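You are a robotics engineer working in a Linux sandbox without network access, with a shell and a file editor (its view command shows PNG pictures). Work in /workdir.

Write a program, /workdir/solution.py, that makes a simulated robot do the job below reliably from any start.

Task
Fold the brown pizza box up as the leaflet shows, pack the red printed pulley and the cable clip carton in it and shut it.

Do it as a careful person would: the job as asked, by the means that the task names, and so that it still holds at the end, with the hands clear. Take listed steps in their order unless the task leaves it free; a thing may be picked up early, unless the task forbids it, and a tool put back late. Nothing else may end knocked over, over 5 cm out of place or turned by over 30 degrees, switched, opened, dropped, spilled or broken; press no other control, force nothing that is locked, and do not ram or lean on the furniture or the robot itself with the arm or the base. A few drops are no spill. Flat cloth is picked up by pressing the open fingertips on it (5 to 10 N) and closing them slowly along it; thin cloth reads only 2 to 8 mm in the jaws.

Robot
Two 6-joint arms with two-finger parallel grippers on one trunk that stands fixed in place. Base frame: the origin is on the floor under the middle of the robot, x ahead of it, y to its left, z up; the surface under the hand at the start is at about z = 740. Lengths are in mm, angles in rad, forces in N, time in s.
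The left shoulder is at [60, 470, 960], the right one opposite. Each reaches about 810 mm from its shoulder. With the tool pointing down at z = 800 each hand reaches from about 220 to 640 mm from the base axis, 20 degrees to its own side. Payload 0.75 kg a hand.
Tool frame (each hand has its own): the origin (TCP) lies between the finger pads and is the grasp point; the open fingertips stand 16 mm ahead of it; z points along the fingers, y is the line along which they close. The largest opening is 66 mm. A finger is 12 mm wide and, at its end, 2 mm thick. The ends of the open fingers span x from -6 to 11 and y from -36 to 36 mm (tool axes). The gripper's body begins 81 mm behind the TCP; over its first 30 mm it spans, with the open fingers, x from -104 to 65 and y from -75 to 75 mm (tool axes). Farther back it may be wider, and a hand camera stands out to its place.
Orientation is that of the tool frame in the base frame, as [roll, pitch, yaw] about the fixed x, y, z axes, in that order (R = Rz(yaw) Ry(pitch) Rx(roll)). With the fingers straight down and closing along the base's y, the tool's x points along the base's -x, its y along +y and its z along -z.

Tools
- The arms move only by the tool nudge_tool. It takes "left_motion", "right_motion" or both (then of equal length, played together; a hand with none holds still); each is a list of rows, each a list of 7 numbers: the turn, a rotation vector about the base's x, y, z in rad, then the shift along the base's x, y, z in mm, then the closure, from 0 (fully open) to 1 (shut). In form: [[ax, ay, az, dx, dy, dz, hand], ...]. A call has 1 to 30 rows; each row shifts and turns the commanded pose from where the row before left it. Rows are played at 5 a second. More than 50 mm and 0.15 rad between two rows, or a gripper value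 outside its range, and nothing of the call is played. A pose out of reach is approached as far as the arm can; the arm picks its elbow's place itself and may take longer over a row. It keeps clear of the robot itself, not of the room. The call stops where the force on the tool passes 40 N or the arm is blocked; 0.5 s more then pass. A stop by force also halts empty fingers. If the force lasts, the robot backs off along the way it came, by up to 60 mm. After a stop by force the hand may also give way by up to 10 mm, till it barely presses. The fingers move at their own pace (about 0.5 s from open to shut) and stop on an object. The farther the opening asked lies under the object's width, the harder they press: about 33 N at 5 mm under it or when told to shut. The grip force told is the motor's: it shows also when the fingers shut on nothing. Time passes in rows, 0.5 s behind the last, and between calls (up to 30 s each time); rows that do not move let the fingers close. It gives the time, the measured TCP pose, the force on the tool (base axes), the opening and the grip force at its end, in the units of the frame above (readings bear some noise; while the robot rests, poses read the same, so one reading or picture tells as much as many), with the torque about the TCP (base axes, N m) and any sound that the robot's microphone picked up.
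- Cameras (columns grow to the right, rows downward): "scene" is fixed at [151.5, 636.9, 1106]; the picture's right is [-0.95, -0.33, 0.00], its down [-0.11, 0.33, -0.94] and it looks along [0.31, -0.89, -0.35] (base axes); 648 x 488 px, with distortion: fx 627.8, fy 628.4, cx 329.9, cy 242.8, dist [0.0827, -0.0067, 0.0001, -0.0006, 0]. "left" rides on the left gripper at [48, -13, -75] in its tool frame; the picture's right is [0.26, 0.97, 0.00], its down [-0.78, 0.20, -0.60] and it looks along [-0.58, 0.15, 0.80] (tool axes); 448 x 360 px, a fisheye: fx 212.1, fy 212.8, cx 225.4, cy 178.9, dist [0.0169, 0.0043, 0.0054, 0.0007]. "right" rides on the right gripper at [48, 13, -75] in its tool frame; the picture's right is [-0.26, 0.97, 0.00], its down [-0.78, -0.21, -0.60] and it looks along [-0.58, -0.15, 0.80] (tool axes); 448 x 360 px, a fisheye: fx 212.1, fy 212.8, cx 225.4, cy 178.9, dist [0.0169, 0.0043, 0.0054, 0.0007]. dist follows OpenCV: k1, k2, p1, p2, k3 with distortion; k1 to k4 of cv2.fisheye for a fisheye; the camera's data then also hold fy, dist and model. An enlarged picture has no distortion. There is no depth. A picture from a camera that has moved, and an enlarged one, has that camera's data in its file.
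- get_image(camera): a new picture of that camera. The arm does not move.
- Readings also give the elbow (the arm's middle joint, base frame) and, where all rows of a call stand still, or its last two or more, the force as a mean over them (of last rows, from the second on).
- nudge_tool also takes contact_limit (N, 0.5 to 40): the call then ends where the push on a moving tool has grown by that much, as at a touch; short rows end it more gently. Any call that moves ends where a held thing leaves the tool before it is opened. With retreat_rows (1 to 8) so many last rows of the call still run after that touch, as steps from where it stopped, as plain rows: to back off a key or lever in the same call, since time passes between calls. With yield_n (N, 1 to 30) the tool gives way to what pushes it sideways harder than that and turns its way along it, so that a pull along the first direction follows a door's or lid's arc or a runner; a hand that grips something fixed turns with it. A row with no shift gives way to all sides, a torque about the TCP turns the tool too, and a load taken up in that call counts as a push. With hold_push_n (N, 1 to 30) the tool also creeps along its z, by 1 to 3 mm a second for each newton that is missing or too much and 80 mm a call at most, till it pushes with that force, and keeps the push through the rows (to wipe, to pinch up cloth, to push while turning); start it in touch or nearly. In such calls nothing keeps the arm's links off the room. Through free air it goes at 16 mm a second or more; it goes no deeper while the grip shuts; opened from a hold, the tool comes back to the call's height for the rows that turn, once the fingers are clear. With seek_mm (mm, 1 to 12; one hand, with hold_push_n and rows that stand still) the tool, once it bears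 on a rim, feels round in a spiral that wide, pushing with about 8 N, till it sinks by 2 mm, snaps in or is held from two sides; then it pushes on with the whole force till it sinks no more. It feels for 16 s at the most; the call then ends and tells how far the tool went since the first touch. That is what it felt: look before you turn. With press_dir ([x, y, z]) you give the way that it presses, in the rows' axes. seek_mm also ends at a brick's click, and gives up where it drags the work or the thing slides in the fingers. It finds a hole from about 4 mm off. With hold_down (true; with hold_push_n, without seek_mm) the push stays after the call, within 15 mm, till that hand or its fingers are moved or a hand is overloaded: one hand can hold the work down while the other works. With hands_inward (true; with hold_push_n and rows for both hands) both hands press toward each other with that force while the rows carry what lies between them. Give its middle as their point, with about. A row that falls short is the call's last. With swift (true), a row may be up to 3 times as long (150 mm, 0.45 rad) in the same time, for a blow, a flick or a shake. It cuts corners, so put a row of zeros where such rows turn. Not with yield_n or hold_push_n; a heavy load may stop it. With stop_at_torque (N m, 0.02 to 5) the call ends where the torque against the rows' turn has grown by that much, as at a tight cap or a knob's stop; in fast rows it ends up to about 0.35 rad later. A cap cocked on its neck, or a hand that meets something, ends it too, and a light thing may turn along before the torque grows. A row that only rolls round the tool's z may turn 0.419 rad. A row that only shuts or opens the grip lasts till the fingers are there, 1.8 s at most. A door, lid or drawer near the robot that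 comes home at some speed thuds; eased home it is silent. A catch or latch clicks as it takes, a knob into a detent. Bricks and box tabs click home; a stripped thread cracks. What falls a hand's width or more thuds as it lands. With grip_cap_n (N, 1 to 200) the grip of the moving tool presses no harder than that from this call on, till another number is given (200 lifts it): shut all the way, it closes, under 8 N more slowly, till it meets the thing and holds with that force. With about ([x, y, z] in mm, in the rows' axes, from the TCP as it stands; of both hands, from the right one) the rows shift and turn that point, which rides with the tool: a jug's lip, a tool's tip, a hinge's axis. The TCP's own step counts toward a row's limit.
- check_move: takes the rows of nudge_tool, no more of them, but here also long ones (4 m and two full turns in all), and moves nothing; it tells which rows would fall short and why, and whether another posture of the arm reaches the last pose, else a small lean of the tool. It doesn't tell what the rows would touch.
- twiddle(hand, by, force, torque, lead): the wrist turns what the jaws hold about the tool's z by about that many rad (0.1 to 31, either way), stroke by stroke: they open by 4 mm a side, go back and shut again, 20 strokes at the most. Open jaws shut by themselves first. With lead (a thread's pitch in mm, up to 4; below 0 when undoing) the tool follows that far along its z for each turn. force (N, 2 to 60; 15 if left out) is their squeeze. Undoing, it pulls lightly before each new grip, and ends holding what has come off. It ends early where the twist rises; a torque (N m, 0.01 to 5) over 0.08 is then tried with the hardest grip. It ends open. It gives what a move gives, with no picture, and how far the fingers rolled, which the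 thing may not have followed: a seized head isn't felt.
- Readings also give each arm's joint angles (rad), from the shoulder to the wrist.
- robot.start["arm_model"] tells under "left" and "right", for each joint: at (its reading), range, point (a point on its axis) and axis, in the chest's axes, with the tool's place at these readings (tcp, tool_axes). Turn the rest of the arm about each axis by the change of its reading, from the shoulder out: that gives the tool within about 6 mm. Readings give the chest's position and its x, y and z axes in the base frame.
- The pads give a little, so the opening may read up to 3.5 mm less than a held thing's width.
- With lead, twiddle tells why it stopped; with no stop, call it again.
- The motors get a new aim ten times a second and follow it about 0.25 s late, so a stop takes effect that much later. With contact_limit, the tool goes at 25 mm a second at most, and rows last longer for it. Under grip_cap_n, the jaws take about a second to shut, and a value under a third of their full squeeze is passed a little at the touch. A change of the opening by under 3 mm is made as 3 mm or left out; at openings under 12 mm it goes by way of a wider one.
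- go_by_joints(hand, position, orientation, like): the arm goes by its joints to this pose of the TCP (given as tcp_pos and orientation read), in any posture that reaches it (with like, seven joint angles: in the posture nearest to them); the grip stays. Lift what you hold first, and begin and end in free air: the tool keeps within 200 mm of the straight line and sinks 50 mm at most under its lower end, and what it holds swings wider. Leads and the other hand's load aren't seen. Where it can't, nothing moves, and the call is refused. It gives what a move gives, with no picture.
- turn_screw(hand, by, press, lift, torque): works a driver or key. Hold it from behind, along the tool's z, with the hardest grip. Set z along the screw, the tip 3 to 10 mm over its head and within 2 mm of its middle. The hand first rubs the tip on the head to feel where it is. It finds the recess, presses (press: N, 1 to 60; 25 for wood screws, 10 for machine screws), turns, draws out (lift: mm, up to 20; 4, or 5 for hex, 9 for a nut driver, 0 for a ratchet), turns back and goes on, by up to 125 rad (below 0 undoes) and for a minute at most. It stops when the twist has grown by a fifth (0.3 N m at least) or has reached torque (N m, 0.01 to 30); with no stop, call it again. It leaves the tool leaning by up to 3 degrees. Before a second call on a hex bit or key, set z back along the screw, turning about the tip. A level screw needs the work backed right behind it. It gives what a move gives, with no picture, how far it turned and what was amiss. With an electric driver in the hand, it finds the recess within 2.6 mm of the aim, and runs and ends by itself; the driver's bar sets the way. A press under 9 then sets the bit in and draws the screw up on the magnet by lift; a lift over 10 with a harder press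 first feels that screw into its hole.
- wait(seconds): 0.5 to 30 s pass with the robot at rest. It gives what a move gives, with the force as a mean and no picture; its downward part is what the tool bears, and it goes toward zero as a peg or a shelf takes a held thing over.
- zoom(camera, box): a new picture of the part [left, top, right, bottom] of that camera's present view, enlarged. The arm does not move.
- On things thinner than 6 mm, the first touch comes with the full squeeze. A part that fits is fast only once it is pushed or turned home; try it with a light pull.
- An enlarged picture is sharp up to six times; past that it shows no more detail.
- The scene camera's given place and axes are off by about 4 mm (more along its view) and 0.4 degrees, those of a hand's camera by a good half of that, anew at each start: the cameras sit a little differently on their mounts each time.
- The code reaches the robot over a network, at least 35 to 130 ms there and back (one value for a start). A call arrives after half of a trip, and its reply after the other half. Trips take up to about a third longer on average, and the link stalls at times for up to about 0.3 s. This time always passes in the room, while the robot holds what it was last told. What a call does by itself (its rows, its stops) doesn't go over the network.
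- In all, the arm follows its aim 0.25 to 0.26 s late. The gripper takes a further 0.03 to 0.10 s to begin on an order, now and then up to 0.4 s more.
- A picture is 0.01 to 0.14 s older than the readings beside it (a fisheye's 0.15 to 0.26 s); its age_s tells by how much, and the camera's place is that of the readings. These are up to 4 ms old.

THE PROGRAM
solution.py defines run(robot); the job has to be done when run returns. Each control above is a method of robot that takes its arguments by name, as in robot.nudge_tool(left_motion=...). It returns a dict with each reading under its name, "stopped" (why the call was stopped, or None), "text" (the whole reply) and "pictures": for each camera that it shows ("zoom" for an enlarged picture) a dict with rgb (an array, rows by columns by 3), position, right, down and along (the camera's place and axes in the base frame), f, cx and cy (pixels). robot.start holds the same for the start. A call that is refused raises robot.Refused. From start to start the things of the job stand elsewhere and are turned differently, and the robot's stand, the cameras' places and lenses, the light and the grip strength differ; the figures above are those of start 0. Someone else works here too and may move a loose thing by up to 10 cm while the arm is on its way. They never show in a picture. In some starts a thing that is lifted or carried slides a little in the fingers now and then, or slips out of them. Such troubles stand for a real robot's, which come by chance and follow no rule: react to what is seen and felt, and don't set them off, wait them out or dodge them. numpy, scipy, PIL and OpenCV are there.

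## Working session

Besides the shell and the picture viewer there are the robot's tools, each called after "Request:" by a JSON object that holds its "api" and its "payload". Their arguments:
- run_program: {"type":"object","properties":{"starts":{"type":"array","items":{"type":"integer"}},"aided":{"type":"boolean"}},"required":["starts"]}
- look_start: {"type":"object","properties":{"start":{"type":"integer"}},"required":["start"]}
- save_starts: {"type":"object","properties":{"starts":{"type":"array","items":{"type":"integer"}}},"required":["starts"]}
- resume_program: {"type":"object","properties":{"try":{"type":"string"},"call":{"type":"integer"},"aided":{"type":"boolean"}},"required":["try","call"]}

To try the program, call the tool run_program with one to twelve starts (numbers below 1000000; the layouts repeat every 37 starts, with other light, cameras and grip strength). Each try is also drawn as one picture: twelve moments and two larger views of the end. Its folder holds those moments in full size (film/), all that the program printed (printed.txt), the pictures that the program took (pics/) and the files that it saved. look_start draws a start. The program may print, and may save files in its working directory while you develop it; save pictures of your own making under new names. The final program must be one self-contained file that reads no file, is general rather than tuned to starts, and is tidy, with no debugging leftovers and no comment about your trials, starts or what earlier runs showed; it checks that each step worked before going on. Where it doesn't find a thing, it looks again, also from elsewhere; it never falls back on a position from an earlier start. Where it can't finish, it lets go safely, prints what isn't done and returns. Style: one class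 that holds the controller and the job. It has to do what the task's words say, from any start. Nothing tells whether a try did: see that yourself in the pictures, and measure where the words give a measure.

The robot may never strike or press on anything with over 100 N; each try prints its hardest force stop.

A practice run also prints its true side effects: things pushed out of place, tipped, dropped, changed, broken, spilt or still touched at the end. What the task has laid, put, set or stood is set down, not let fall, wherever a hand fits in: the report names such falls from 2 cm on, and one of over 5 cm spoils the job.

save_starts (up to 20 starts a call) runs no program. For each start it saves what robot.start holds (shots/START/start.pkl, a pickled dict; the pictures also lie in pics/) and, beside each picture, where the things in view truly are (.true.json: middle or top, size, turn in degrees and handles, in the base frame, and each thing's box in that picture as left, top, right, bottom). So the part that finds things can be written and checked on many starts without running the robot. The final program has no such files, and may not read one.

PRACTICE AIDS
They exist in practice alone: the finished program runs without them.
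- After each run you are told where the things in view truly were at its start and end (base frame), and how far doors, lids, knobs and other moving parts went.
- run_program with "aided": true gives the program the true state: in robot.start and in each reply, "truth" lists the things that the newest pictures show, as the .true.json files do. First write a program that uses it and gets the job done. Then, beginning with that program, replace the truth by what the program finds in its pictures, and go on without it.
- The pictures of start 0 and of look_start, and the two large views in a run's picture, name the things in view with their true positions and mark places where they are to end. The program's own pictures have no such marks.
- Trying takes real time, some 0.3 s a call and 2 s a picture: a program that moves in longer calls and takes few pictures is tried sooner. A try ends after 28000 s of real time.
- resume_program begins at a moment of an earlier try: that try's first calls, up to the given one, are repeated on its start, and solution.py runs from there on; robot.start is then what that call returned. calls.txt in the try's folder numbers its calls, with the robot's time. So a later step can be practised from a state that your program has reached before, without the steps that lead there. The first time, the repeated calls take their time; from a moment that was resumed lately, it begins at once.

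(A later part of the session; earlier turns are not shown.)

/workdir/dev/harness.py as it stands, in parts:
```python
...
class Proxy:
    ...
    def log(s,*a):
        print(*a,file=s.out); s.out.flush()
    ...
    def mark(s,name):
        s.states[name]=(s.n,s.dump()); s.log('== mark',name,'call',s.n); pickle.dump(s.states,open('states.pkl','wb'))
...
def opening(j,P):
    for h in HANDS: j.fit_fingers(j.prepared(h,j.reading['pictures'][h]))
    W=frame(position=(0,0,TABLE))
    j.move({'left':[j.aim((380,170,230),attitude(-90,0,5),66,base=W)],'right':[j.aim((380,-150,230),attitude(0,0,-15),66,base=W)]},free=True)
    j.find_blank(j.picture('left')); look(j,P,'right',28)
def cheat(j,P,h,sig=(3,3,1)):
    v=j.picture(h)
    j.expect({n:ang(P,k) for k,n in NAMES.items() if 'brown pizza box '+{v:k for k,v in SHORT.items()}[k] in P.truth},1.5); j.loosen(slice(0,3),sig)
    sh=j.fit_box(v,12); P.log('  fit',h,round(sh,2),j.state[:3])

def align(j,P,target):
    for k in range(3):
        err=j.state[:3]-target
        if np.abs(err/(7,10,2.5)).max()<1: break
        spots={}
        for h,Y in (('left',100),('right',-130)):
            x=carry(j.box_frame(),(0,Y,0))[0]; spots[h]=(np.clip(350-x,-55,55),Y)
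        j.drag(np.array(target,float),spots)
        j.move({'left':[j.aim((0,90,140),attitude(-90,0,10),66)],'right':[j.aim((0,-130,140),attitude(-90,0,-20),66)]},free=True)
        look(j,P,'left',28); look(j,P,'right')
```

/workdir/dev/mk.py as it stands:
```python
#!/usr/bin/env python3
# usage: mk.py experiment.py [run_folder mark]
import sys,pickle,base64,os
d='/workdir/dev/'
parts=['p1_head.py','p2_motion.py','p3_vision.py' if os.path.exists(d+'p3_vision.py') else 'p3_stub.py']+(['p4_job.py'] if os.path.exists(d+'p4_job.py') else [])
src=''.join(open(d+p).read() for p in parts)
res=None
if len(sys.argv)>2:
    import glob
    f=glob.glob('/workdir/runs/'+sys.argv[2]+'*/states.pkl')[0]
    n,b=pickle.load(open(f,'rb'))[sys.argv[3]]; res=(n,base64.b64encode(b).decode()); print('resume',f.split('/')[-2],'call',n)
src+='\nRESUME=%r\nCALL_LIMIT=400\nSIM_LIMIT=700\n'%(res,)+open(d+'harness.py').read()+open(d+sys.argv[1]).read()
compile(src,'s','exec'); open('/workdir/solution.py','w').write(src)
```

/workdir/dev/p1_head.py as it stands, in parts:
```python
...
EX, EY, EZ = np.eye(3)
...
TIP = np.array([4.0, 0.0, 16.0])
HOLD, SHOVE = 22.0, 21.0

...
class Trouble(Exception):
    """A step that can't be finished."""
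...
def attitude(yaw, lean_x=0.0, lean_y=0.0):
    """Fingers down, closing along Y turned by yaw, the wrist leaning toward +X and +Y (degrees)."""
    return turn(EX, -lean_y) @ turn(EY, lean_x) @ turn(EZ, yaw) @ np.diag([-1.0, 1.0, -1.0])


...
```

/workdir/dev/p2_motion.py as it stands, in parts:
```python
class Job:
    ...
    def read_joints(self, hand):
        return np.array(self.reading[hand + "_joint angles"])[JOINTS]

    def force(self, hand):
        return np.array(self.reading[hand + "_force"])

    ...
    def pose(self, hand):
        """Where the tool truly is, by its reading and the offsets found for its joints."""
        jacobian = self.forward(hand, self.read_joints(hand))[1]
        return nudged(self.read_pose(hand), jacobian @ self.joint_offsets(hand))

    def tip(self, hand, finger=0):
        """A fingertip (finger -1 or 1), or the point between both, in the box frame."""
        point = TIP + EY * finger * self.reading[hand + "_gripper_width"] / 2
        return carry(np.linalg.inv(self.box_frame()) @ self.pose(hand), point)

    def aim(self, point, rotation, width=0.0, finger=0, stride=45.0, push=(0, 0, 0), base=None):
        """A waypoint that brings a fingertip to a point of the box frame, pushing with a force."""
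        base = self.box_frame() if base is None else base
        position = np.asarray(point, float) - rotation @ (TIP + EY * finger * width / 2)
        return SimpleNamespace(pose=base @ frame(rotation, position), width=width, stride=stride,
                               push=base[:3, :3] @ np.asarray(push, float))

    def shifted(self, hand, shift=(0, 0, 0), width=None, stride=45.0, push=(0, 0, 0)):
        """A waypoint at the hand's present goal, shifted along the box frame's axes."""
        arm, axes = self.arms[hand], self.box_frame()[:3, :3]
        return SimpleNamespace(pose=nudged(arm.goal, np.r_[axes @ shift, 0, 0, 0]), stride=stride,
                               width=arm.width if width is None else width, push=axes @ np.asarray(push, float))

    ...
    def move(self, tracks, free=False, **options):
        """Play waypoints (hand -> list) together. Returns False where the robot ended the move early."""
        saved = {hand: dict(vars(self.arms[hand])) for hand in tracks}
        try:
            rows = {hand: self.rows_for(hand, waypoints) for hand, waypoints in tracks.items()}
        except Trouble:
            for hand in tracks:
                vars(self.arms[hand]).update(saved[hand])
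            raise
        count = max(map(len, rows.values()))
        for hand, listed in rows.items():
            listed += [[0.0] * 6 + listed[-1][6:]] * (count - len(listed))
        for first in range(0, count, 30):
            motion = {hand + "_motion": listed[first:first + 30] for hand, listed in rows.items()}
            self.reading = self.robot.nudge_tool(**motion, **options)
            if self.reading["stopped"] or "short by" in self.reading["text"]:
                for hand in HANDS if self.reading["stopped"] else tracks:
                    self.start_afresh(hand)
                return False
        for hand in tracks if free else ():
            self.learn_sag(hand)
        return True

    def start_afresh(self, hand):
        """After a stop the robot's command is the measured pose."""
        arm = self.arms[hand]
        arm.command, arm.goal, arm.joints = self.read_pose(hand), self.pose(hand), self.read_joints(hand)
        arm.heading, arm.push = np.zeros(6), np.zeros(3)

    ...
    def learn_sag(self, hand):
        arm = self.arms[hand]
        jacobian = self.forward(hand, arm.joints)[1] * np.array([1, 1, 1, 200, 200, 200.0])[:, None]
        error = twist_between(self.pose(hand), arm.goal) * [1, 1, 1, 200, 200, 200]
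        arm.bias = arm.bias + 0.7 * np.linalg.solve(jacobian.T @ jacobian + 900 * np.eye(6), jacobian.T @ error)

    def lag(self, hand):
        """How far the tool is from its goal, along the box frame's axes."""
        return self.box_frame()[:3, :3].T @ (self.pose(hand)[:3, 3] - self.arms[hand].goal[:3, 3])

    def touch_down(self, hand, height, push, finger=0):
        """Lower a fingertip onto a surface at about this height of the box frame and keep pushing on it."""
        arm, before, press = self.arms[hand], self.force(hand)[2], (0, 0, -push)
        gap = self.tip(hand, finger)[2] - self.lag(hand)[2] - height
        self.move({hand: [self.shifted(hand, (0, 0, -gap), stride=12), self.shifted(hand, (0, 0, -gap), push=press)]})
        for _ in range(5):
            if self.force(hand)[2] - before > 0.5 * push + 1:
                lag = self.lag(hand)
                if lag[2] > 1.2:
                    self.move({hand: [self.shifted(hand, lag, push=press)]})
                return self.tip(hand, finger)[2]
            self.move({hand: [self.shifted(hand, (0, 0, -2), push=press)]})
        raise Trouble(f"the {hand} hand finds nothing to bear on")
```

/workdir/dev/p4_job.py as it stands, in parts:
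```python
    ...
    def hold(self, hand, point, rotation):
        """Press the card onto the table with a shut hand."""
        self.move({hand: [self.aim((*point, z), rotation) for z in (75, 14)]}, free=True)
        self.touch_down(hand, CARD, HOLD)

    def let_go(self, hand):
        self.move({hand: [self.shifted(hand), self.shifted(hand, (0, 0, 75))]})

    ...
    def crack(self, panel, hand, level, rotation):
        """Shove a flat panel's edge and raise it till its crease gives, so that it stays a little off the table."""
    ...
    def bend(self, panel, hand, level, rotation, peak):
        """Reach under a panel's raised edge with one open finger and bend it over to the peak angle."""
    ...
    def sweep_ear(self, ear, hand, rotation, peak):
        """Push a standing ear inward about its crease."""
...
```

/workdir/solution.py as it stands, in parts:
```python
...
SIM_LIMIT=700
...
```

```bash
cd /workdir; W=175 ./lgs 027 80 | sed 's/ fFE=[-0-9.]*//; s/ fBE=[-0-9.]*//'
```

```text
/workdir/runs/027_start0
#7 11s R tip[-58.7 -131.9 5.6] lag[-3.6 -1.8 2.9] F[-8.8 -1.8 26.8] w0 box[382 -54 742] 24 LID=0.8
#8 12s R tip[-58.9 -131.8 6.1] lag[-0.2 0.2 0.5] F[3.7 0.5 6.1] w0 box[382 -54 742] 24 
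#9 16s L tip[105.1 183.1 46.5] lag[2.6 0.3 0] F[0.8 0.2 -3.5] w0 R tip[-67.8 11 42.1] lag[-1.9 2.4 -3.5] F[0.3 0.5 -2.9] w0 box[386 45 742] 4 WT=0.9
#10 17s L tip[2.1 90.5 139.8] lag[2.2 0.4 -0.2] F[0.9 -1 -3.1] w66 R tip[1.8 -129.1 136.5] lag[1.9 1.2 -3.3] F[-0.2 0.7 -2.4] w66 box[386 45 742] 4 WT=0.9
#11 pic left box[386 45 742] 4 WT=0.9
 fit left 1.0 [389.3 43.4 3.9] dq [-4 5 0 12 -15 11.]
#12 pic right box[386 45 742] 4 WT=0.9
 fit right 1.0 [389.1 43.2 3.9] dq [-2 -2 -2 -25 12 -51.]
#13 19s L tip[-36 102.2 16.6] lag[-3.7 2.2 0.6] F[-1.6 2.4 1] w0 R tip[-51.8 -132.3 16.3] lag[-4 -2.2 0.4] F[0.2 -0.3 1.5] w0 box[386 45 742] 4 WT=0.9
#14 20s L tip[-35.6 102.5 2.4] lag[-3.2 2.4 -0.2] F[-3.8 3.6 13] w0 box[386 45 742] 4 WT=0.9
#15 21s R tip[-51.8 -131.4 5.1] lag[-3.8 -1.3 2.4] F[-8.1 -10.1 23.5] w0 box[386 45 742] 4 WT=0.9 LID=0.5
#16 22s R tip[-51.8 -131.4 5.3] lag[-0.1 -0.1 0.2] F[0.7 0.7 7.4] w0 box[386 45 742] 4 WT=0.9
#17 24s L tip[-13.9 117 45.3] lag[2.8 1.4 2.7] F[-0.1 0 -2.4] w0 R tip[-71.9 -108.5 44.9] lag[-0.4 2 -0.2] F[0.1 1.2 -2.3] w0 box[388 56 742] -2 WT=0.9
#18 25s L tip[3.8 88.9 139.1] lag[3.8 -1 -0.9] F[1 -0.6 -1.6] w66 R tip[-0.7 -127.8 137.2] lag[-0.6 2.2 -2.8] F[-0.1 0.8 -2.1] w66 box[388 56 742] -2 WT=0.9
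#19 pic left box[388 56 742] -2 WT=0.9
 fit left 1.0 [392 54.8 -1.7] dq [-4 8 2 12 -19 8.]
#20 pic right box[388 56 742] -2 WT=0.9
 fit right 0.99 [391.6 54.8 -1.7] dq [-3 -2 -2 -24 11 -49.]
#21 27s L tip[-46.7 101.7 21.3] lag[-2 1.7 5.3] F[0.5 0.9 2.1] w0 R tip[-37.6 -129.9 18.5] lag[0.1 0.1 2.5] F[1.2 0.4 1.2] w0 box[388 56 742] -2 WT=0.9
#22 28s L tip[-48.1 101.9 0.6] lag[-3.3 1.8 -2] F[-2.4 2 10.8] w0 box[388 56 742] -2 WT=0.9
#23 30s R tip[-37.9 -130.4 5.1] lag[-0.3 -0.4 2.5] F[-2.9 -5 20.5] w0 box[388 56 742] -2 WT=0.9 LID=0.5
#24 30s R tip[-38 -130.4 5.4] lag[-0.1 -0 0.3] F[1.7 1.5 5.9] w0 box[388 56 742] -2 WT=0.9
#25 32s L tip[-39.5 101.6 43.3] lag[3.1 -0.9 0.7] F[-1.2 0.3 -2.7] w0 R tip[-49 -127.6 42.4] lag[-0 0.4 -2.6] F[0.3 0.7 -3.1] w0 box[387 56 742] -2 WT=0.9
#26 33s L tip[3 89.7 136.7] lag[3 -0.2 -3.3] F[-2.9 1.8 -0.3] w66 R tip[2.4 -130.8 139] lag[2.5 -0.8 -1] F[-1 1.1 -2.4] w66 box[387 56 742] -2 WT=0.9
#27 pic left box[387 56 742] -2 WT=0.9
 fit left 0.99 [392.1 54.7 -2.5] dq [-4 10 3 16 -23 5.]
#28 pic right box[387 56 742] -2 WT=0.9
 fit right 0.98 [391.1 54.5 -2.7] dq [-4 -2 -2 -24 11 -46.]
== mark aligned call 28
#29 36s R tip[-15.6 41.9 12] lag[-0.8 -1 -1.8] F[-2.1 -4.8 1.6] w0 box[387 56 742] -2 WT=0.9
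#30 37s R tip[-13.4 45.5 7.7] lag[1.5 2.5 4.8] F[-5.8 -11.9 31.6] w0 box[388 59 741] -3 WT=0.9
#31 38s R tip[-13.4 45.6 7.8] lag[0.1 0.1 0.2] F[-6.6 -11.5 27.2] w0 box[388 59 741] -3 WT=0.9
#32 39s L tip[108.2 52.6 17.7] lag[2.2 2.3 -2.5] F[0.1 0.4 1.7] w66 box[388 59 741] -3 WT=0.8
#33 pic left box[388 59 741] -3 WT=0.8
#34 40s L tip[101.3 51.8 7.1] lag[-1.6 1.6 -7.1] F[8.3 -3 -2.9] w66 box[388 59 741] -3 WT=0.8
#35 41s L tip[104.3 50.3 6.4] lag[1 0.2 -0.2] F[0.1 -0.4 2.1] w66 box[388 59 741] -3 WT=0.8
#36 43s L tip[98.8 51.2 5.9] lag[0.4 1.1 -0.7] F[24 -0.4 0.4] w66 R tip[-11.8 44.8 8.3] lag[-0.9 1 0.8] F[-13.7 -2.9 26.1] w0 box[388 59 741] -3 WT=0.8
#37 44s L tip[96.8 51.2 19.9] lag[0.4 1.1 0.2] F[23.6 2.1 -1.3] w66 box[388 59 741] -2 fS=16.4 WT=0.8
#38 46s L tip[93.1 51.1 29.5] lag[-1.2 1 1.6] F[20.7 2.5 0.9] w66 box[388 59 741] -2 fS=28.4 WT=0.8
#39 47s L tip[89.8 51.2 35.2] lag[-0.7 1.1 4.7] F[20.9 3.5 3.7] w66 box[388 59 741] -2 fS=36.4 WT=0.8
#40 49s L tip[103.3 47.9 20.3] lag[-2 -2.2 3.3] F[-5.7 2.2 1.4] w66 R tip[-9.8 45.2 8] lag[1.1 1.3 0.4] F[-1.8 -2.7 23.7] w0 box[389 59 741] -2 fS=12.1 WT=0.8
#41 pic left box[389 59 741] -2 fS=12.1 WT=0.8
 fit left 0.95 [390.7 55 -1.6]
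#42 50s L tip[102.9 48.1 17.5] lag[-1.2 -2 3.4] F[-4.9 2.8 1.4] w66 box[389 59 741] -2 fS=12.1 WT=0.8
#43 51s L tip[102.7 48.7 7] lag[-1.4 -1.4 1.1] F[-6.9 5.7 9.6] w65 box[389 59 741] -2 fS=12.1 WT=0.8
#44 52s L tip[96.1 49.3 6.9] lag[-1.2 -0.8 -0.4] F[7.2 -0.7 3.6] w66 box[389 59 741] -2 fS=12.1 WT=0.8
#45 55s L tip[56.2 45.3 36.6] lag[-8.6 -4.9 -6.4] F[10.9 -5.5 -3.7] w66 R tip[-11 46.5 8] lag[1.1 1.3 0.4] F[-3.4 -1.8 25.6] w0 box[389 59 741] -2 fS=79.2 WT=0.8
#46 57s L tip[39.2 48.1 33] lag[2.1 -2.9 3.9] F[9.9 -4.7 1.9] w31 R tip[-11 46.7 8] lag[1.1 1.5 0.4] F[-1.3 -3.1 27.2] w0 box[389 59 741] -2 fS=136.1 WT=0.8
#47 58s L tip[75 50.1 77.5] lag[-1.8 -1.1 -4.3] F[-0.8 -1.2 -2.8] w30 box[389 59 741] -2 fS=69.3 WT=0.8
#48 60s R tip[-15 45.8 75.4] lag[-2.6 0.6 -7.1] F[0.5 -0.1 -2.5] w0 box[389 59 741] -2 fS=68.7 WT=0.8
#49 61s L tip[-0.3 65.6 131.8] lag[-0.3 -4.2 1.8] F[3.9 -3.8 -0.4] w66 box[389 59 741] -2 fS=68.7 WT=0.8
#50 pic left box[389 59 741] -2 fS=68.7 WT=0.8
 fit left 1.0 [388.3 56.3 -2.2]
#51 62s R tip[18.1 39.9 12.5] lag[2.9 -3.1 -1.5] F[-3.7 -4.8 1.7] w0 box[389 59 741] -2 fS=68.7 WT=0.8
#52 64s R tip[19.6 43.8 8.1] lag[4.4 0.7 5.4] F[-5.7 -13.3 31] w0 box[390 61 741] -2 fS=68.6 WT=0.8
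#53 64s R tip[19.6 43.9 8.1] lag[0.2 0.2 0.2] F[-7.1 -12 27.5] w0 box[390 61 741] -2 fS=68.6 WT=0.8
#54 66s L tip[-112.1 51.6 27.5] lag[-5.9 3.1 7.9] F[0.2 -0.5 1.6] w66 box[390 61 741] -2 fS=68.6 WT=0.8
#55 pic left box[390 61 741] -2 fS=68.6 WT=0.8
#56 67s L tip[-102 48.7 16.6] lag[1.1 0.2 3] F[-1.8 2.8 2.1] w66 box[390 61 741] -2 fS=68.6 WT=0.8
#57 68s L tip[-102.2 49.3 7.4] lag[1 0.6 1.8] F[-6 10.4 19.8] w66 box[390 61 741] -2 fS=68.6 WT=0.8
#58 69s L tip[-102 47.6 8.2] lag[0.3 -1.6 0.8] F[0.3 1.4 0.9] w66 box[390 61 741] -2 fS=68.6 WT=0.8
#59 70s L tip[-98.2 49.7 7] lag[0.2 1 -1.4] F[-21.2 -0.3 6.9] w66 R tip[16.1 43.3 7.7] lag[0.7 0.5 -0.3] F[12.6 -4 29.7] w0 box[390 61 741] -2 fS=68.6 WT=0.8
#60 72s L tip[-94.1 53.7 14] lag[2.4 4.7 -7.4] F[-19.9 0.2 -5.2] w66 box[392 63 741] -4 nS=8.7 fS=68.5 WT=0.8
#61 74s L tip[-89.6 53.6 29.7] lag[6.2 4.8 -3.8] F[-19.8 2 0.5] w66 box[392 63 741] -4 nS=27.5 fS=68.5 WT=0.8
#62 75s L tip[-86.8 53.5 34] lag[4 4.7 -2.4] F[-23.3 4.4 5.2] w66 box[393 62 741] -4 nS=33.7 fS=68.5 WT=0.8
#63 77s L tip[-106.5 48.6 12.8] lag[-1.3 -0.1 -3.5] F[2.3 -3.6 -3.1] w66 R tip[16.7 43.6 8.2] lag[1.3 0.8 0.2] F[-1.2 -1.3 26.4] w0 box[393 62 741] -4 nS=8.9 fS=68.5 
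#64 pic left box[393 62 741] -4 nS=8.9 fS=68.5 WT=0.8
 fit left 0.98 [392.8 55.7 -3.2]
#65 78s L tip[-105.2 49 11.8] lag[-0.7 0.3 -1.8] F[1 -0.8 1.7] w66 box[393 62 741] -4 nS=8.9 fS=68.5 WT=0.8
#66 79s L tip[-105.6 49.4 7.2] lag[-1 0.7 1.6] F[-3.2 5.9 17.4] w66 box[393 62 741] -4 nS=8.9 fS=68.5 WT=0.8
#67 80s L tip[-105.6 49.7 7.1] lag[0 0.3 -0.1] F[2.2 -4.1 0.3] w66 box[393 62 741] -4 nS=8.9 fS=68.5 WT=0.8
#68 80s L tip[-95.9 52.4 6.5] lag[1.8 3.6 -0.7] F[-8.8 5.6 5.8] w66 box[393 62 741] -4 nS=8.5 fS=68.5 WT=0.8
#69 84s L tip[-58.7 52.1 44.4] lag[6.2 3.3 -1] F[-6.4 3.5 1.7] w66 R tip[15.5 45.3 8.1] lag[1.4 1 0.1] F[-0.2 -5.6 25.6] w0 box[393 62 741] -4 nS=77.1 fS=68.5
#70 86s L tip[-37 52.2 28] lag[-0.1 1.5 -0.8] F[-12 10 15.9] w31 R tip[15.7 45.4 7.9] lag[1.6 1 -0.1] F[1.1 0.3 24.7] w0 box[393 62 741] -4 nS=141.7 fS=68.5 nFE=-11.9
#71 87s L tip[-72.6 49.8 78.1] lag[4.3 -0.9 -3.5] F[3.5 -3.7 -2.1] w30 box[393 62 741] -4 nS=72.1 fS=68.5 nFE=-3.4 nBE=-3.4 WT=0.8
#72 89s R tip[13.7 45.2 78] lag[-0.3 0.9 -5] F[0.8 0.6 -2.4] w0 box[393 62 742] -4 nS=71.2 fS=68.5 nFE=-3.4 nBE=-3.4 WT=0.8
#73 90s L tip[5 74.1 124.9] lag[5 3.6 -5.1] F[-4 2.7 0] w66 box[393 62 742] -4 nS=71.2 fS=68.5 nFE=-3.4 nBE=-3.4 WT=0.8
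#74 pic left box[393 62 742] -4 nS=71.2 fS=68.5 nFE=-3.4 nBE=-3.4 WT=0.8
 fit left 0.99 [395.8 59.2 -3.3]
== mark walls call 74
/workdir/runs/027_start10
#9 16s L tip[-110.6 247.2 48.1] lag[0.2 5.9 2.3] F[0 0.9 -3.5] w0 R tip[67.9 71.9 35.5] lag[-2.8 -0.5 -10.4] F[0.1 0.4 -3.9] w0 box[389 50 742] -11 nS=0.5 WT=0.5
#10 18s L tip[1.7 94 140.6] lag[1.9 3.9 0.6] F[0.3 0.6 -2.2] w66 R tip[-0.4 -127 134.5] lag[-0.1 3.2 -5.3] F[4 4.8 -1.2] w66 box[389 50 742] -11 nS=0.5 WT=0.5
#11 pic left box[389 50 742] -11 nS=0.5 WT=0.5
 fit left 0.97 [395.8 48.9 -9.9] dq [2 2 -0 6 -21 1.]
#12 pic right box[389 50 742] -11 nS=0.5 WT=0.5
 fit right 1.0 [396.6 47.6 -9.7] dq [3 2 -6 -25 -43 -10.]
#13 19s L tip[-56.8 100.3 19.9] lag[-1.9 0.3 3.9] F[1.1 -0.9 2] w0 R tip[-26.3 -132 17.2] lag[-1.7 -2 1.2] F[1 1.2 1.9] w0 box[389 50 742] -11 nS=0.5 WT=0.5
#14 21s L tip[-57.6 101.4 3.3] lag[-2.6 1.4 0.7] F[-6 4.6 17.1] w0 box[389 50 742] -11 nS=0.5 WT=0.5
#15 22s R tip[-26.9 -133.9 5.6] lag[-2.2 -3.8 3] F[-5.1 -12.5 24.7] w0 box[389 50 742] -11 nS=0.5 WT=0.5
#16 23s R tip[-26.9 -134 5.8] lag[-0.1 -0.2 0.1] F[1.6 3 5.8] w0 box[389 50 742] -11 nS=0.5 WT=0.5
#17 24s L tip[-71.3 100.9 42.3] lag[1.4 -0 -0.3] F[0.9 -0.3 -2.7] w0 R tip[-26.2 -129.9 41.2] lag[-0.5 -0.3 -4.4] F[-0.4 -0.9 -2.4] w0 box[385 55 742] -9 nS=0.5 WT=0.5
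#18 26s L tip[3.2 88.4 138.8] lag[3.3 -1.5 -1.2] F[-3.8 3.6 -0.6] w66 R tip[1.3 -128.3 137.3] lag[1.4 1.8 -2.7] F[-0.5 0.1 -2.5] w66 box[385 55 742] -9 nS=0.5 WT=0.5
#19 pic left box[385 55 742] -9 nS=0.5 WT=0.5
 fit left 0.99 [392 51 -7.7] dq [4 2 -3 6 -20 5.]
#20 pic right box[385 55 742] -9 nS=0.5 WT=0.5
 fit right 1.0 [392.2 51.1 -7.7] dq [3 3 -6 -25 -42 -11.]
#21 27s L tip[-57.3 101.8 19] lag[-2.3 1.8 3] F[1.1 -0.4 1.3] w0 R tip[-24.8 -131.8 17.8] lag[-0 -1.8 1.8] F[0.2 0.4 0.9] w0 box[385 55 742] -9 nS=0.5 WT=0.5
#22 29s L tip[-57.4 101.5 3.8] lag[-2.4 1.5 1.2] F[-4.3 4.6 17.7] w0 box[386 54 742] -9 nS=0.5 WT=0.5
#23 29s L tip[-57.5 101.4 4.1] lag[-0.1 0 0.3] F[4.3 -2.4 2.3] w0 box[386 54 742] -9 nS=0.5 WT=0.5
#24 31s R tip[-25.8 -132.6 5.3] lag[-0.9 -2.6 2.7] F[-2.9 -9.9 21.9] w0 box[386 54 742] -9 nS=0.5 WT=0.5
#25 32s R tip[-25.7 -132.5 5.5] lag[-0 0.1 0.2] F[3.7 5.6 3.5] w0 box[386 55 742] -9 nS=0.5 WT=0.5
#26 33s L tip[-68.2 102.3 43.7] lag[-1.5 0.2 -0.1] F[0.3 -0.1 -3.2] w0 R tip[-25 -130.4 43.2] lag[-0.6 -0.1 -2.1] F[0.1 1.1 -3.4] w0 box[384 56 742] -8 nS=0.5 WT=0.5
#27 34s L tip[2.5 89.4 139.4] lag[2.5 -0.6 -0.6] F[-3.4 3.4 -1.2] w66 R tip[-1.8 -129.4 137.8] lag[-1.7 0.6 -2.2] F[0.9 0.6 -2.7] w66 box[384 56 742] -8 nS=0.5 WT=0.5
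#28 pic left box[384 56 742] -8 nS=0.5 WT=0.5
 fit left 0.99 [391.9 52.5 -6.1] dq [3 1 -3 7 -19 7.]
#29 pic right box[384 56 742] -8 nS=0.5 WT=0.5
 fit right 0.99 [391.1 53 -6.5] dq [3 2 -6 -25 -42 -14.]
== mark aligned call 29
#30 37s R tip[-12.3 40.9 13.1] lag[2.5 -2 -0.7] F[-3.3 -4.7 1.1] w0 box[384 56 742] -8 nS=0.5 WT=0.5
#31 38s R tip[-10.5 43.5 8.2] lag[4.3 0.5 5.3] F[-6.8 -12.5 30.4] w0 box[384 56 741] -8 nS=0.5 WT=0.5
#32 39s R tip[-10.8 43.4 8.5] lag[-0.2 -0 0.4] F[-1.5 2 15.2] w0 box[384 56 741] -8 nS=0.5 WT=0.5
#33 40s L tip[103.2 53.9 11.2] lag[-2.8 3.6 -8.9] F[-3.3 1.5 1.2] w66 box[384 56 741] -8 nS=0.5 WT=0.5
#34 pic left box[384 56 741] -8 nS=0.5 WT=0.5
#35 42s L tip[107 55 11.6] lag[3.8 4.9 -2.5] F[8.9 -1.9 -0.9] w66 box[384 56 741] -8 nS=0.5 WT=0.5
#36 42s L tip[101.7 44.6 11.3] lag[-1.5 -5.5 5.1] F[-7.7 5.1 11.5] w65 box[384 56 741] -8 nS=0.5 WT=0.5
#37 43s L tip[101.3 44.5 11.4] lag[-0.3 -0.2 0.1] F[1.3 0.6 3.2] w66 box[384 56 741] -8 nS=0.5 WT=0.5
#38 45s L tip[95.9 47 11.2] lag[-2.4 -3.2 -0.3] F[25.5 -1.5 0.6] w66 R tip[-8.6 45.2 8.9] lag[-1.1 1.6 0.8] F[-11.1 3.4 17.9] w0 box[382 56 741] -7 nS=0.5 WT=0.5
#39 46s L tip[89.2 47.9 18.4] lag[-6.7 -2.4 -6.2] F[20.6 1.2 -3.2] w66 box[376 56 741] -6 nS=0.5 fS=8.0 nBE=0.5
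#40 48s L tip[85.7 47.1 30.7] lag[-9.6 -3.2 -6.6] F[19.5 1.4 -1.8] w66 box[376 56 741] -7 nS=0.5 fS=22.7 nBE=0.5
#41 50s L tip[83.2 46.5 36.8] lag[-8.9 -3.9 -6] F[17.8 3.3 -2] w66 box[375 55 741] -7 nS=0.5 fS=30.3 nBE=0.5
#42 51s L tip[76.3 40.4 41.7] lag[-13 -10 -3.6] F[16 2.4 -0.1] w66 box[375 55 741] -7 nS=0.5 fS=43.4 nBE=0.5
#43 52s L tip[102.2 44.9 23.2] lag[-2.9 -5.3 1] F[-6.5 2.9 0.8] w66 R tip[0.5 39.9 8.5] lag[7.8 -3.6 0.4] F[0.4 -0.8 18.6] w0 box[376 55 741] -7 nS=0.5 fS=26.4 nBE=0.5
#44 pic left box[376 55 741] -7 nS=0.5 fS=26.4 nBE=0.5
 fit left 1.0 [382 52.9 -6.4]
#45 54s L tip[94.5 43.8 15.3] lag[-5.3 -6.4 -3.1] F[7.3 -3.7 -1.9] w66 box[376 55 741] -7 nS=0.5 fS=26.4 nBE=0.5
#46 55s L tip[86.4 45.7 14.8] lag[-6.2 -4.4 -3.7] F[9.3 -1 -1.6] w66 box[376 55 741] -7 nS=0.5 fS=28.3 nBE=0.5
#47 58s L tip[52.4 41.4 34] lag[-12.1 -9 -8.2] F[14 -4.5 -8.5] w66 R tip[6.7 41.5 8.2] lag[7.9 -3 0.1] F[-6.1 -1.6 20.9] w0 box[376 55 741] -7 nS=0.5 fS=81.2 nBE=0.5
#48 60s L tip[37.4 45.5 35.7] lag[0.4 -5.5 6.6] F[10.1 -5.7 3.4] w31 R tip[5.4 42 8.5] lag[6.8 -2.6 0.4] F[-4.2 -4.7 20] w0 box[374 56 741] -6 nS=0.6 fS=135.4
#49 61s L tip[78.9 53.2 84.4] lag[2.1 2.1 2.6] F[-0.1 -0.7 -2] w30 box[374 56 741] -6 nS=0.6 fS=68.5
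#50 63s R tip[2.9 42.4 74.9] lag[4.4 -2.1 -8.1] F[0.5 1.2 -2.1] w0 box[374 56 741] -6 nS=0.6 fS=68.0
#51 64s L tip[1.6 65.3 134.8] lag[1.6 -4.4 4.8] F[4.1 -3.2 -0.4] w66 box[374 56 741] -6 nS=0.6 fS=68.0
#52 pic left box[374 56 741] -6 nS=0.6 fS=68.0
 fit left 1.0 [379.7 54.9 -5.7]
#53 65s R tip[20.2 39.9 12.3] lag[5 -3 -1.7] F[-3.8 -5.3 2.6] w0 box[374 56 741] -6 nS=0.6 fS=68.0
#54 66s R tip[22.2 43.5 8.4] lag[7 0.4 5.6] F[-2.6 -9.9 31.7] w0 box[375 58 741] -6 nS=0.6 fS=68.0
#55 67s R tip[22 43.7 8.5] lag[-0 0.3 0.2] F[-5.4 -7 26] w0 box[375 58 741] -6 nS=0.6 fS=68.0
#56 69s L tip[-108.8 49.5 26] lag[-2.7 1 6.5] F[0 -1.3 1.2] w66 box[375 58 741] -6 nS=0.6 fS=68.0
#57 pic left box[375 58 741] -6 nS=0.6 fS=68.0
#58 70s L tip[-103.5 48.5 15.9] lag[-0.3 -0.1 2.3] F[-2.4 2.2 1.8] w66 box[375 58 741] -6 nS=0.6 fS=68.0
#59 71s L tip[-103.4 48.9 8.8] lag[-0.2 0.2 3.2] F[-5.1 6.9 18.3] w66 box[375 58 741] -6 nS=0.6 fS=68.0
#60 72s L tip[-103.6 49.5 8.6] lag[-0.2 0.6 -0.1] F[2.4 -3.3 -0.2] w66 box[375 58 741] -6 nS=0.6 fS=68.0
#61 73s L tip[-98.2 52.6 8.2] lag[0.3 3.8 -0.6] F[-22.4 1.2 6.2] w66 R tip[20.7 42.8 8.2] lag[0.3 -0.5 -0.1] F[8.1 -9.9 28.3] w0 box[376 59 741] -7 fS=67.9
#62 75s L tip[-94.6 55.8 17.9] lag[1.8 7 -3.9] F[-20.8 -0.3 -4.1] w66 box[378 60 741] -7 nS=12.0 fS=67.8 nBE=0.5
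#63 77s L tip[-89.5 55.7 32.3] lag[5.8 6.8 -0.2] F[-20.1 3.9 1.5] w66 box[378 60 741] -7 nS=29.5 fS=67.8 nBE=0.5
#64 78s L tip[-88.5 55.7 34] lag[1.6 6.8 -1] F[-23.3 4.8 5.4] w66 box[378 60 741] -7 nS=31.9 fS=67.8 nBE=0.5
#65 80s L tip[-105.4 48.5 15.7] lag[-0.2 -0.1 0.5] F[2.2 -3.8 -3.4] w66 R tip[22.9 45.5 8.4] lag[2.5 2.1 0.1] F[-0.1 -0.6 27.1] w0 box[378 60 741] -7 nS=11.7 fS=67.8 
#66 pic left box[378 60 741] -7 nS=11.7 fS=67.8 nBE=0.5
 fit left 0.99 [383.2 53.7 -6.5]
#67 81s L tip[-105.3 48.1 14] lag[-1.2 -0.5 0.4] F[-2.2 2.5 1.9] w66 box[378 60 741] -7 nS=11.7 fS=67.8 nBE=0.5
#68 82s L tip[-104.6 47.8 8.5] lag[-0.5 -0.9 3] F[-5.1 6.3 15.2] w66 box[378 60 741] -7 nS=11.7 fS=67.8 nBE=0.5
#69 82s L tip[-105.4 49.4 8.1] lag[-0.8 1.5 -0.3] F[0 0.5 -2.3] w66 box[378 60 741] -7 nS=11.7 fS=67.8 nBE=0.5
#70 84s L tip[-97.5 50.2 8.4] lag[-0.3 1.4 0.1] F[-9.9 1.1 2.9] w66 box[379 60 741] -7 nS=9.7 fS=67.8 nBE=0.5
#71 87s L tip[-59 53.3 45.7] lag[5.8 4.5 1.3] F[-7.4 3.8 2.5] w66 R tip[20.4 46.4 8.5] lag[2.6 1.9 0.1] F[0.2 -4.5 25.9] w0 box[379 60 741] -8 nS=79.2 fS=67.8 nBE=0.5
#72 89s L tip[-38.8 52.8 29.7] lag[-1.8 2.1 0.8] F[-12.9 8.6 15] w31 R tip[20.6 46.7 8.4] lag[2.8 2.2 0.1] F[-1.6 -2.4 22.9] w0 box[379 60 741] -8 nS=142.1 fS=67.8 nFE=-12.7 f
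#73 90s L tip[-74.7 52.8 80.8] lag[2.1 2.2 -0.7] F[2.2 -2.8 -2.4] w30 box[379 60 741] -8 nS=72.1 fS=67.8 nFE=-3.6 nBE=-3.6
#74 92s R tip[18.8 46.2 76.3] lag[1.2 1.9 -7] F[-0.1 0.1 -2.3] w0 box[378 60 742] -7 nS=71.3 fS=67.8 nFE=-3.6 nBE=-3.6
#75 93s L tip[6.1 75.3 124.3] lag[6.1 4.9 -5.7] F[-3.7 2.6 -1.1] w66 box[378 60 742] -7 nS=71.3 fS=67.8 nFE=-3.6 nBE=-3.6
#76 pic left box[378 60 742] -7 nS=71.3 fS=67.8 nFE=-3.6 nBE=-3.6
 fit left 0.99 [383.4 56.4 -6.5]
== mark walls call 76
/workdir/runs/027_start9
#1 3s L tip[380.1 170.9 228.4] lag[0.7 0.9 -1.6] F[4 -4.2 0.8] w66 R tip[379.7 -152.2 225.9] lag[-0.2 -2.3 -4.2] F[0.7 1 1] w66 box[393 12 741] -2 
#2 pic left box[393 12 741] -2 
#3 pic right box[393 12 741] -2 
 fit right 0.85 [398.7 20.1 -2.9] dq [9 0 -8 9 -17 3.]
#4 8s L tip[-60.6 102.7 17.1] lag[-6.7 2.6 1.1] F[1 -0.3 0.9] w0 R tip[-43.6 -130 17.7] lag[-1.4 0.5 1.9] F[1.2 1 1.7] w0 box[393 12 741] -2 
#5 9s L tip[-58.7 100.7 7.5] lag[-4.8 0.8 4.9] F[-8.7 8.2 22.2] w0 box[394 11 742] -2 
#6 10s L tip[-59.3 101.5 7.9] lag[-0.7 0.8 0.4] F[4.3 -4.4 3.2] w0 box[393 12 742] -2 
#7 11s R tip[-44.5 -128.4 5.3] lag[-2.3 1.7 2.5] F[-1.2 -2.9 18.1] w0 box[393 12 742] -2 
#8 12s R tip[-45.1 -128.7 5.8] lag[-0.6 -0.2 0.6] F[4.2 4.4 1.8] w0 box[393 12 742] -2 
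#9 14s L tip[-65.6 138 47.1] lag[1.7 1 -0.4] F[-0.9 -0.2 -2.7] w0 R tip[-64.6 -92.6 45.1] lag[-2.7 -0.1 -0.2] F[0.5 0.2 -2.7] w0 box[386 41 742] -4 
#10 16s L tip[2.1 91.4 137] lag[2.1 1.4 -3] F[-3.8 3.3 -0.4] w66 R tip[-2.9 -128.5 137.6] lag[-2.7 1.7 -2.3] F[0.1 0.2 -3.1] w66 box[386 41 742] -4 
#11 pic left box[386 41 742] -4 
 fit left 0.97 [394.6 49.6 -4.5] dq [11 2 -7 -86 -21 -54.]
#12 pic right box[386 41 742] -4 
 fit right 1.0 [392.5 48.2 -4.6] dq [7 2 -10 8 -15 4.]
== mark aligned call 12
#13 18s R tip[-13.5 41.2 13.4] lag[1.3 -1.6 -0.5] F[-2.2 -3.8 2.6] w0 box[386 41 742] -4 
#14 19s R tip[-12.6 43.6 7] lag[2.3 0.6 4.2] F[-8.5 -15 31.1] w0 box[387 43 741] -4 
#15 20s R tip[-12.7 43.8 7.2] lag[-0.1 0.3 0.3] F[-4.4 -6.7 20.8] w0 box[387 43 741] -4 
#16 22s L tip[102 51.6 15.4] lag[-3.8 1.3 -4.8] F[-6.2 4 3.3] w66 box[387 43 741] -4 
#17 pic left box[387 43 741] -4 
#18 23s L tip[103 47.7 11] lag[-0.1 -2.4 -3.2] F[8 -2.9 -1.4] w66 box[387 43 741] -4 
#19 24s L tip[103.9 47.8 10.3] lag[0.7 -2.2 4.1] F[-1.1 1.8 13.8] w65 box[387 43 741] -4 
#20 25s L tip[102.8 48.2 10.4] lag[-1.1 0.2 0.1] F[-4.8 1.6 1.2] w66 box[387 43 741] -4 
#21 26s L tip[97.4 50.2 10.9] lag[-1 0 0.3] F[23.4 -0.4 2.2] w66 R tip[-6.8 41.5 8] lag[6.1 -2 1.1] F[-8.5 5.4 18.4] w0 box[386 42 741] -3 
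#22 28s L tip[92.6 49.5 11] lag[-3.5 -0.9 -12.7] F[3.1 -2.2 0.2] w66 box[380 41 741] -2 nBE=0.5 !! stopped in row 4 (right hand): the force on the tool passed its limi
#23 30s L tip[61.9 27.1 22.3] lag[-33.6 -23.7 -14.3] F[7.5 1.3 -4.6] w66 box[379 40 742] -2 nBE=0.5
#24 32s L tip[60 27.5 27.1] lag[-34.3 -23.4 -19.8] F[9.5 -0.1 -9.8] w65 box[379 40 742] -2 nBE=0.5
#25 34s L tip[57.8 29 34.6] lag[-35.2 -22 -19.8] F[8.3 3 -8.7] w65 box[379 40 742] -2 nBE=0.5
#26 35s L tip[57.6 29.3 39.6] lag[-32.4 -21.7 -17.8] F[12.8 1.5 -8] w65 box[379 40 742] -2 nBE=0.5
#27 37s L tip[112 49.5 25.9] lag[6.2 -0.6 6.7] F[-6.9 3.4 2] w66 R tip[3.3 37.4 7.3] lag[2 0.3 -0.6] F[-3.5 -8 25.4] w0 box[384 39 741] -3 nBE=0.5
#28 pic left box[384 39 741] -3 nBE=0.5
 fit left 0.95 [390.4 47.8 -3.2]
#29 38s L tip[109.4 49.5 15] lag[3.7 -0.7 0.9] F[8.2 -3.5 -3] w66 box[384 39 741] -3 nBE=0.5
#30 39s L tip[106.6 48.8 10.3] lag[1.1 -1.3 5.1] F[-4.4 3.9 6] w66 box[384 40 741] -3 nBE=0.5
#31 40s L tip[106.6 49.8 11.2] lag[0.1 0.9 1] F[-3.4 1.8 -0.8] w66 box[384 40 741] -3 nBE=0.5
#32 41s L tip[98.8 50.9 11.9] lag[0.4 0.8 0.1] F[15 -4.1 -3.8] w66 box[384 40 741] -3 fS=2.1 nBE=0.5
#33 44s L tip[50.5 36.3 57.2] lag[-14.2 -14 -0.5] F[7.1 -4 -3] w66 R tip[7 39.5 7.4] lag[2.2 1.6 -0.4] F[-4.1 -3.4 24] w0 box[384 40 741] -3 fS=6.4 nBE=0.5
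#34 46s L tip[27.1 48.1 25.7] lag[-9.6 -3.3 -3.4] F[5.8 -4.1 -3] w30 R tip[7 39.4 7.4] lag[2.2 1.5 -0.5] F[-2.4 -4.1 24.7] w0 box[384 40 741] -3 fS=6.4
#35 47s L tip[81.6 51 86.9] lag[4.5 -0.1 5.2] F[-0.7 -0.3 -2.5] w30 box[384 40 741] -3 fS=6.4
#36 49s R tip[5.9 44.1 84.2] lag[1.3 6.1 1.2] F[-0.1 -0.2 -2.8] w0 box[385 41 741] -3 fS=6.4
#37 50s L tip[4.1 67.6 136.7] lag[3.9 -2.2 6.7] F[5.6 -3 -1.1] w66 box[385 41 741] -3 fS=6.4
#38 pic left box[385 41 741] -3 fS=6.4
 fit left 1.0 [392.3 48.5 -2.7]
#39 52s R tip[18.2 46.1 21.2] lag[3.2 2.8 6.8] F[-3.8 -4.7 2.2] w0 box[385 41 741] -3 fS=6.4
#40 53s R tip[18.4 45.6 7.4] lag[3.3 2.3 4.9] F[-1.3 -3.9 26.5] w0 box[385 41 741] -3 fS=6.4
#41 54s R tip[18.3 45.7 7.4] lag[0 0.3 0.1] F[-5.2 -7.3 25.7] w0 box[385 41 741] -3 fS=6.4
#42 55s L tip[-109.4 52 26.4] lag[-3.4 3.4 6.8] F[0.1 -0.6 1.8] w66 box[385 41 741] -3 fS=6.4
#43 pic left box[385 41 741] -3 fS=6.4
#44 56s L tip[-102.1 51.8 14.1] lag[1 3.1 0.5] F[-2.4 3 2.5] w66 box[385 41 741] -3 fS=6.4
#45 57s L tip[-100.9 50.7 9.7] lag[2.2 2 4] F[-5.6 10.4 19.6] w66 box[385 41 741] -3 fS=6.4
#46 58s L tip[-101.4 52 9.5] lag[-0.4 1.1 -0.2] F[0.1 -0.6 -2.3] w66 box[385 41 741] -3 fS=6.4
#47 60s L tip[-96.8 52.7 9.1] lag[1.6 3.8 -0.5] F[-24.5 6.3 5.8] w66 R tip[17.6 45.7 6.7] lag[0.5 -0 -0.5] F[8.5 -10.4 26.7] w0 box[385 41 741] -3 fS=6.4
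#48 62s L tip[-94.4 53.9 17.2] lag[1.8 4.9 -5.4] F[-21 0.9 -6.4] w66 box[386 41 741] -3 nS=9.6 fS=6.5
#49 63s L tip[-88.5 54.8 34.3] lag[7 5.9 0] F[-20.1 3.6 1.1] w66 box[386 41 741] -3 nS=30.9 fS=6.5
#50 65s L tip[-85.6 54.2 38.7] lag[3.9 5.3 1.9] F[-25.8 9.6 9.7] w66 box[386 41 741] -3 nS=36.9 fS=6.5
#51 66s L tip[-105.1 49.1 21.1] lag[0.1 0.3 0.7] F[2.9 -3.7 -2] w66 R tip[18.6 46.8 7.3] lag[1.5 1 0] F[-4.9 -6 27.3] w0 box[387 41 741] -3 nS=15.5 fS=6.5 FW=0
#52 pic left box[387 41 741] -3 nS=15.5 fS=6.5 FW=0.6
 fit left 1.0 [394.9 47.1 -2.8]
#53 68s L tip[-103.7 49.1 16.5] lag[-0.3 0.4 2.9] F[-1.9 2.1 1.8] w66 box[387 41 741] -3 nS=15.5 fS=6.5 FW=0.6
#54 68s L tip[-103.1 48.2 9.3] lag[0.2 -0.5 3.7] F[-7.6 10.2 20.7] w66 box[387 41 741] -3 nS=15.5 fS=6.5 FW=0.6
#55 69s L tip[-102.3 48.1 9.7] lag[0.8 -0.2 0.4] F[-0.1 1.9 -0.8] w66 box[387 41 741] -3 nS=15.5 fS=6.5 FW=0.6
#56 70s L tip[-92.4 50.2 9.3] lag[4 1.4 -0.3] F[-7.8 2.1 2.8] w66 box[387 41 741] -3 nS=15.5 fS=6.5 FW=0.6
#57 74s L tip[-59 51.6 40.8] lag[5.9 2.7 -1.9] F[-8.1 4.3 -0.4] w66 R tip[17.3 47.8 7.1] lag[1.8 1 -0.2] F[2.7 -3.3 27.3] w0 box[387 41 741] -3 nS=75.0 fS=6.5 
#58 76s L tip[-39.2 51.4 28.5] lag[-2.3 0.8 -0.3] F[-12.9 10.1 16] w31 R tip[17.5 47.8 7.2] lag[2 1 -0.1] F[-1.3 -3 24.6] w0 box[388 41 741] -3 nS=141.8 fS=6.5 nFE=-12.1
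#59 77s L tip[-74.5 48.5 80.1] lag[2.2 -2 -1.4] F[3.8 -2.8 -1.8] w30 box[388 41 741] -3 nS=72.4 fS=6.5 nFE=-3.7 nBE=-3.7
#60 79s R tip[17 50.3 75.2] lag[1.6 3.5 -7.1] F[0.9 1.6 -2.5] w0 box[388 41 741] -3 nS=71.4 fS=6.5 nFE=-3.7 nBE=-3.7
#61 80s L tip[4.7 69 126] lag[4.7 -1 -4] F[-5.2 3.4 -0.3] w66 box[388 41 741] -3 nS=71.4 fS=6.5 nFE=-3.7 nBE=-3.7
#62 pic left box[388 41 741] -3 nS=71.4 fS=6.5 nFE=-3.7 nBE=-3.7
 fit left 1.0 [394.4 46.8 -3]
== mark walls call 62
06:36:59
```

```bash
cd /workdir/dev; python3 - <<'E'
s=open('p2_motion.py').read()
a=s.index('    def touch_down(')
s=s[:a]+'''    def touch_down(self, hand, height, push, finger=0):
        """Lower a fingertip onto a surface at about this height of the box frame and keep pushing on it."""
        arm, before, feel = self.arms[hand], self.force(hand)[2], (0, 0, -4)
        slope = np.abs(arm.goal[2, 0]) * 5
        gap = self.tip(hand, finger)[2] - self.lag(hand)[2] - height - slope
        self.move({hand: [self.shifted(hand, (0, 0, -gap), stride=12), self.shifted(hand, (0, 0, -gap), push=feel)]})
        for _ in range(6):
            if self.force(hand)[2] - before > 5:
                arm.goal, arm.joints, arm.heading = self.pose(hand), self.read_joints(hand), np.zeros(6)
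                self.move({hand: [self.shifted(hand, push=-force * EZ) for force in (push + 6, push + 6, push)]})
                return self.tip(hand, finger)[2]
            self.move({hand: [self.shifted(hand, (0, 0, -2), push=feel)]})
        raise Trouble(f"the {hand} hand finds nothing to bear on")
'''
s=s.replace('''                    self.start_afresh(hand)
                return False
''','''                    self.start_afresh(hand)
                raise Trouble(self.reading["stopped"] or "a hand fell short of its way")
''').replace('''        for hand in tracks if free else ():
            self.learn_sag(hand)
        return True
''','''        for hand in tracks if free else ():
            self.learn_sag(hand)
''').replace(" Returns False where the robot ended the move early.","")
open('p2_motion.py','w').write(s)
s=open('p1_head.py').read().replace("HOLD, SHOVE = 22.0, 21.0","HOLD, SHOVE = 25.0, 20.5"); open('p1_head.py','w').write(s)
E
cat > e11.py <<'E'
CALL_LIMIT=150; SIM_LIMIT=260
def experiment(j,P):
    opening(j,P)
    align(j,P,(388,55,-5))
    P.mark('aligned')
    B=attitude(-90,0,-37)
    for name,sg,R in (('far wall',1,attitude(-82,8,28)),('near wall',-1,attitude(-98,-8,15))):
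        j.hold('right',(-15*sg,46),B)
        j.crack(name,'left',52,R)
        cheat(j,P,'left')
        j.bend(name,'left',52,R,138)
        if sg>0: j.let_go('right')
    j.move({'left':[j.aim((0,70,130),attitude(-90,0,15),66)]},free=True)
    cheat(j,P,'left')
    P.mark('walls')
    for ear in ('near front ear','far front ear'):
        j.sweep_ear(ear,'left',attitude(-90,0,22),155)
        j.move({'left':[j.aim((0,70,130),attitude(-90,0,15),66)]},free=True)
        cheat(j,P,'left')
    P.mark('ears')
E
sed -i 's/(7,10,2.5)/(8,12,4)/' harness.py
cat > ../lk <<'E'
#!/bin/bash
# key lines of all logs of a run: lk run [pattern]
for f in /workdir/runs/${1}*; do echo ${f##*/}; sed 's/\. / /g; s/  */ /g; s/\[ /[/g; s/ \]/]/g; s/\.0\([],]\)/\1/g' $f/log.txt | grep -E "${2:-pic|!!|mark|Error|Trouble}" | cut -c1-${W:-170}; done; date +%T
E
chmod +x ../lk; ./mk.py e11.py
```

```text
(no output)
```

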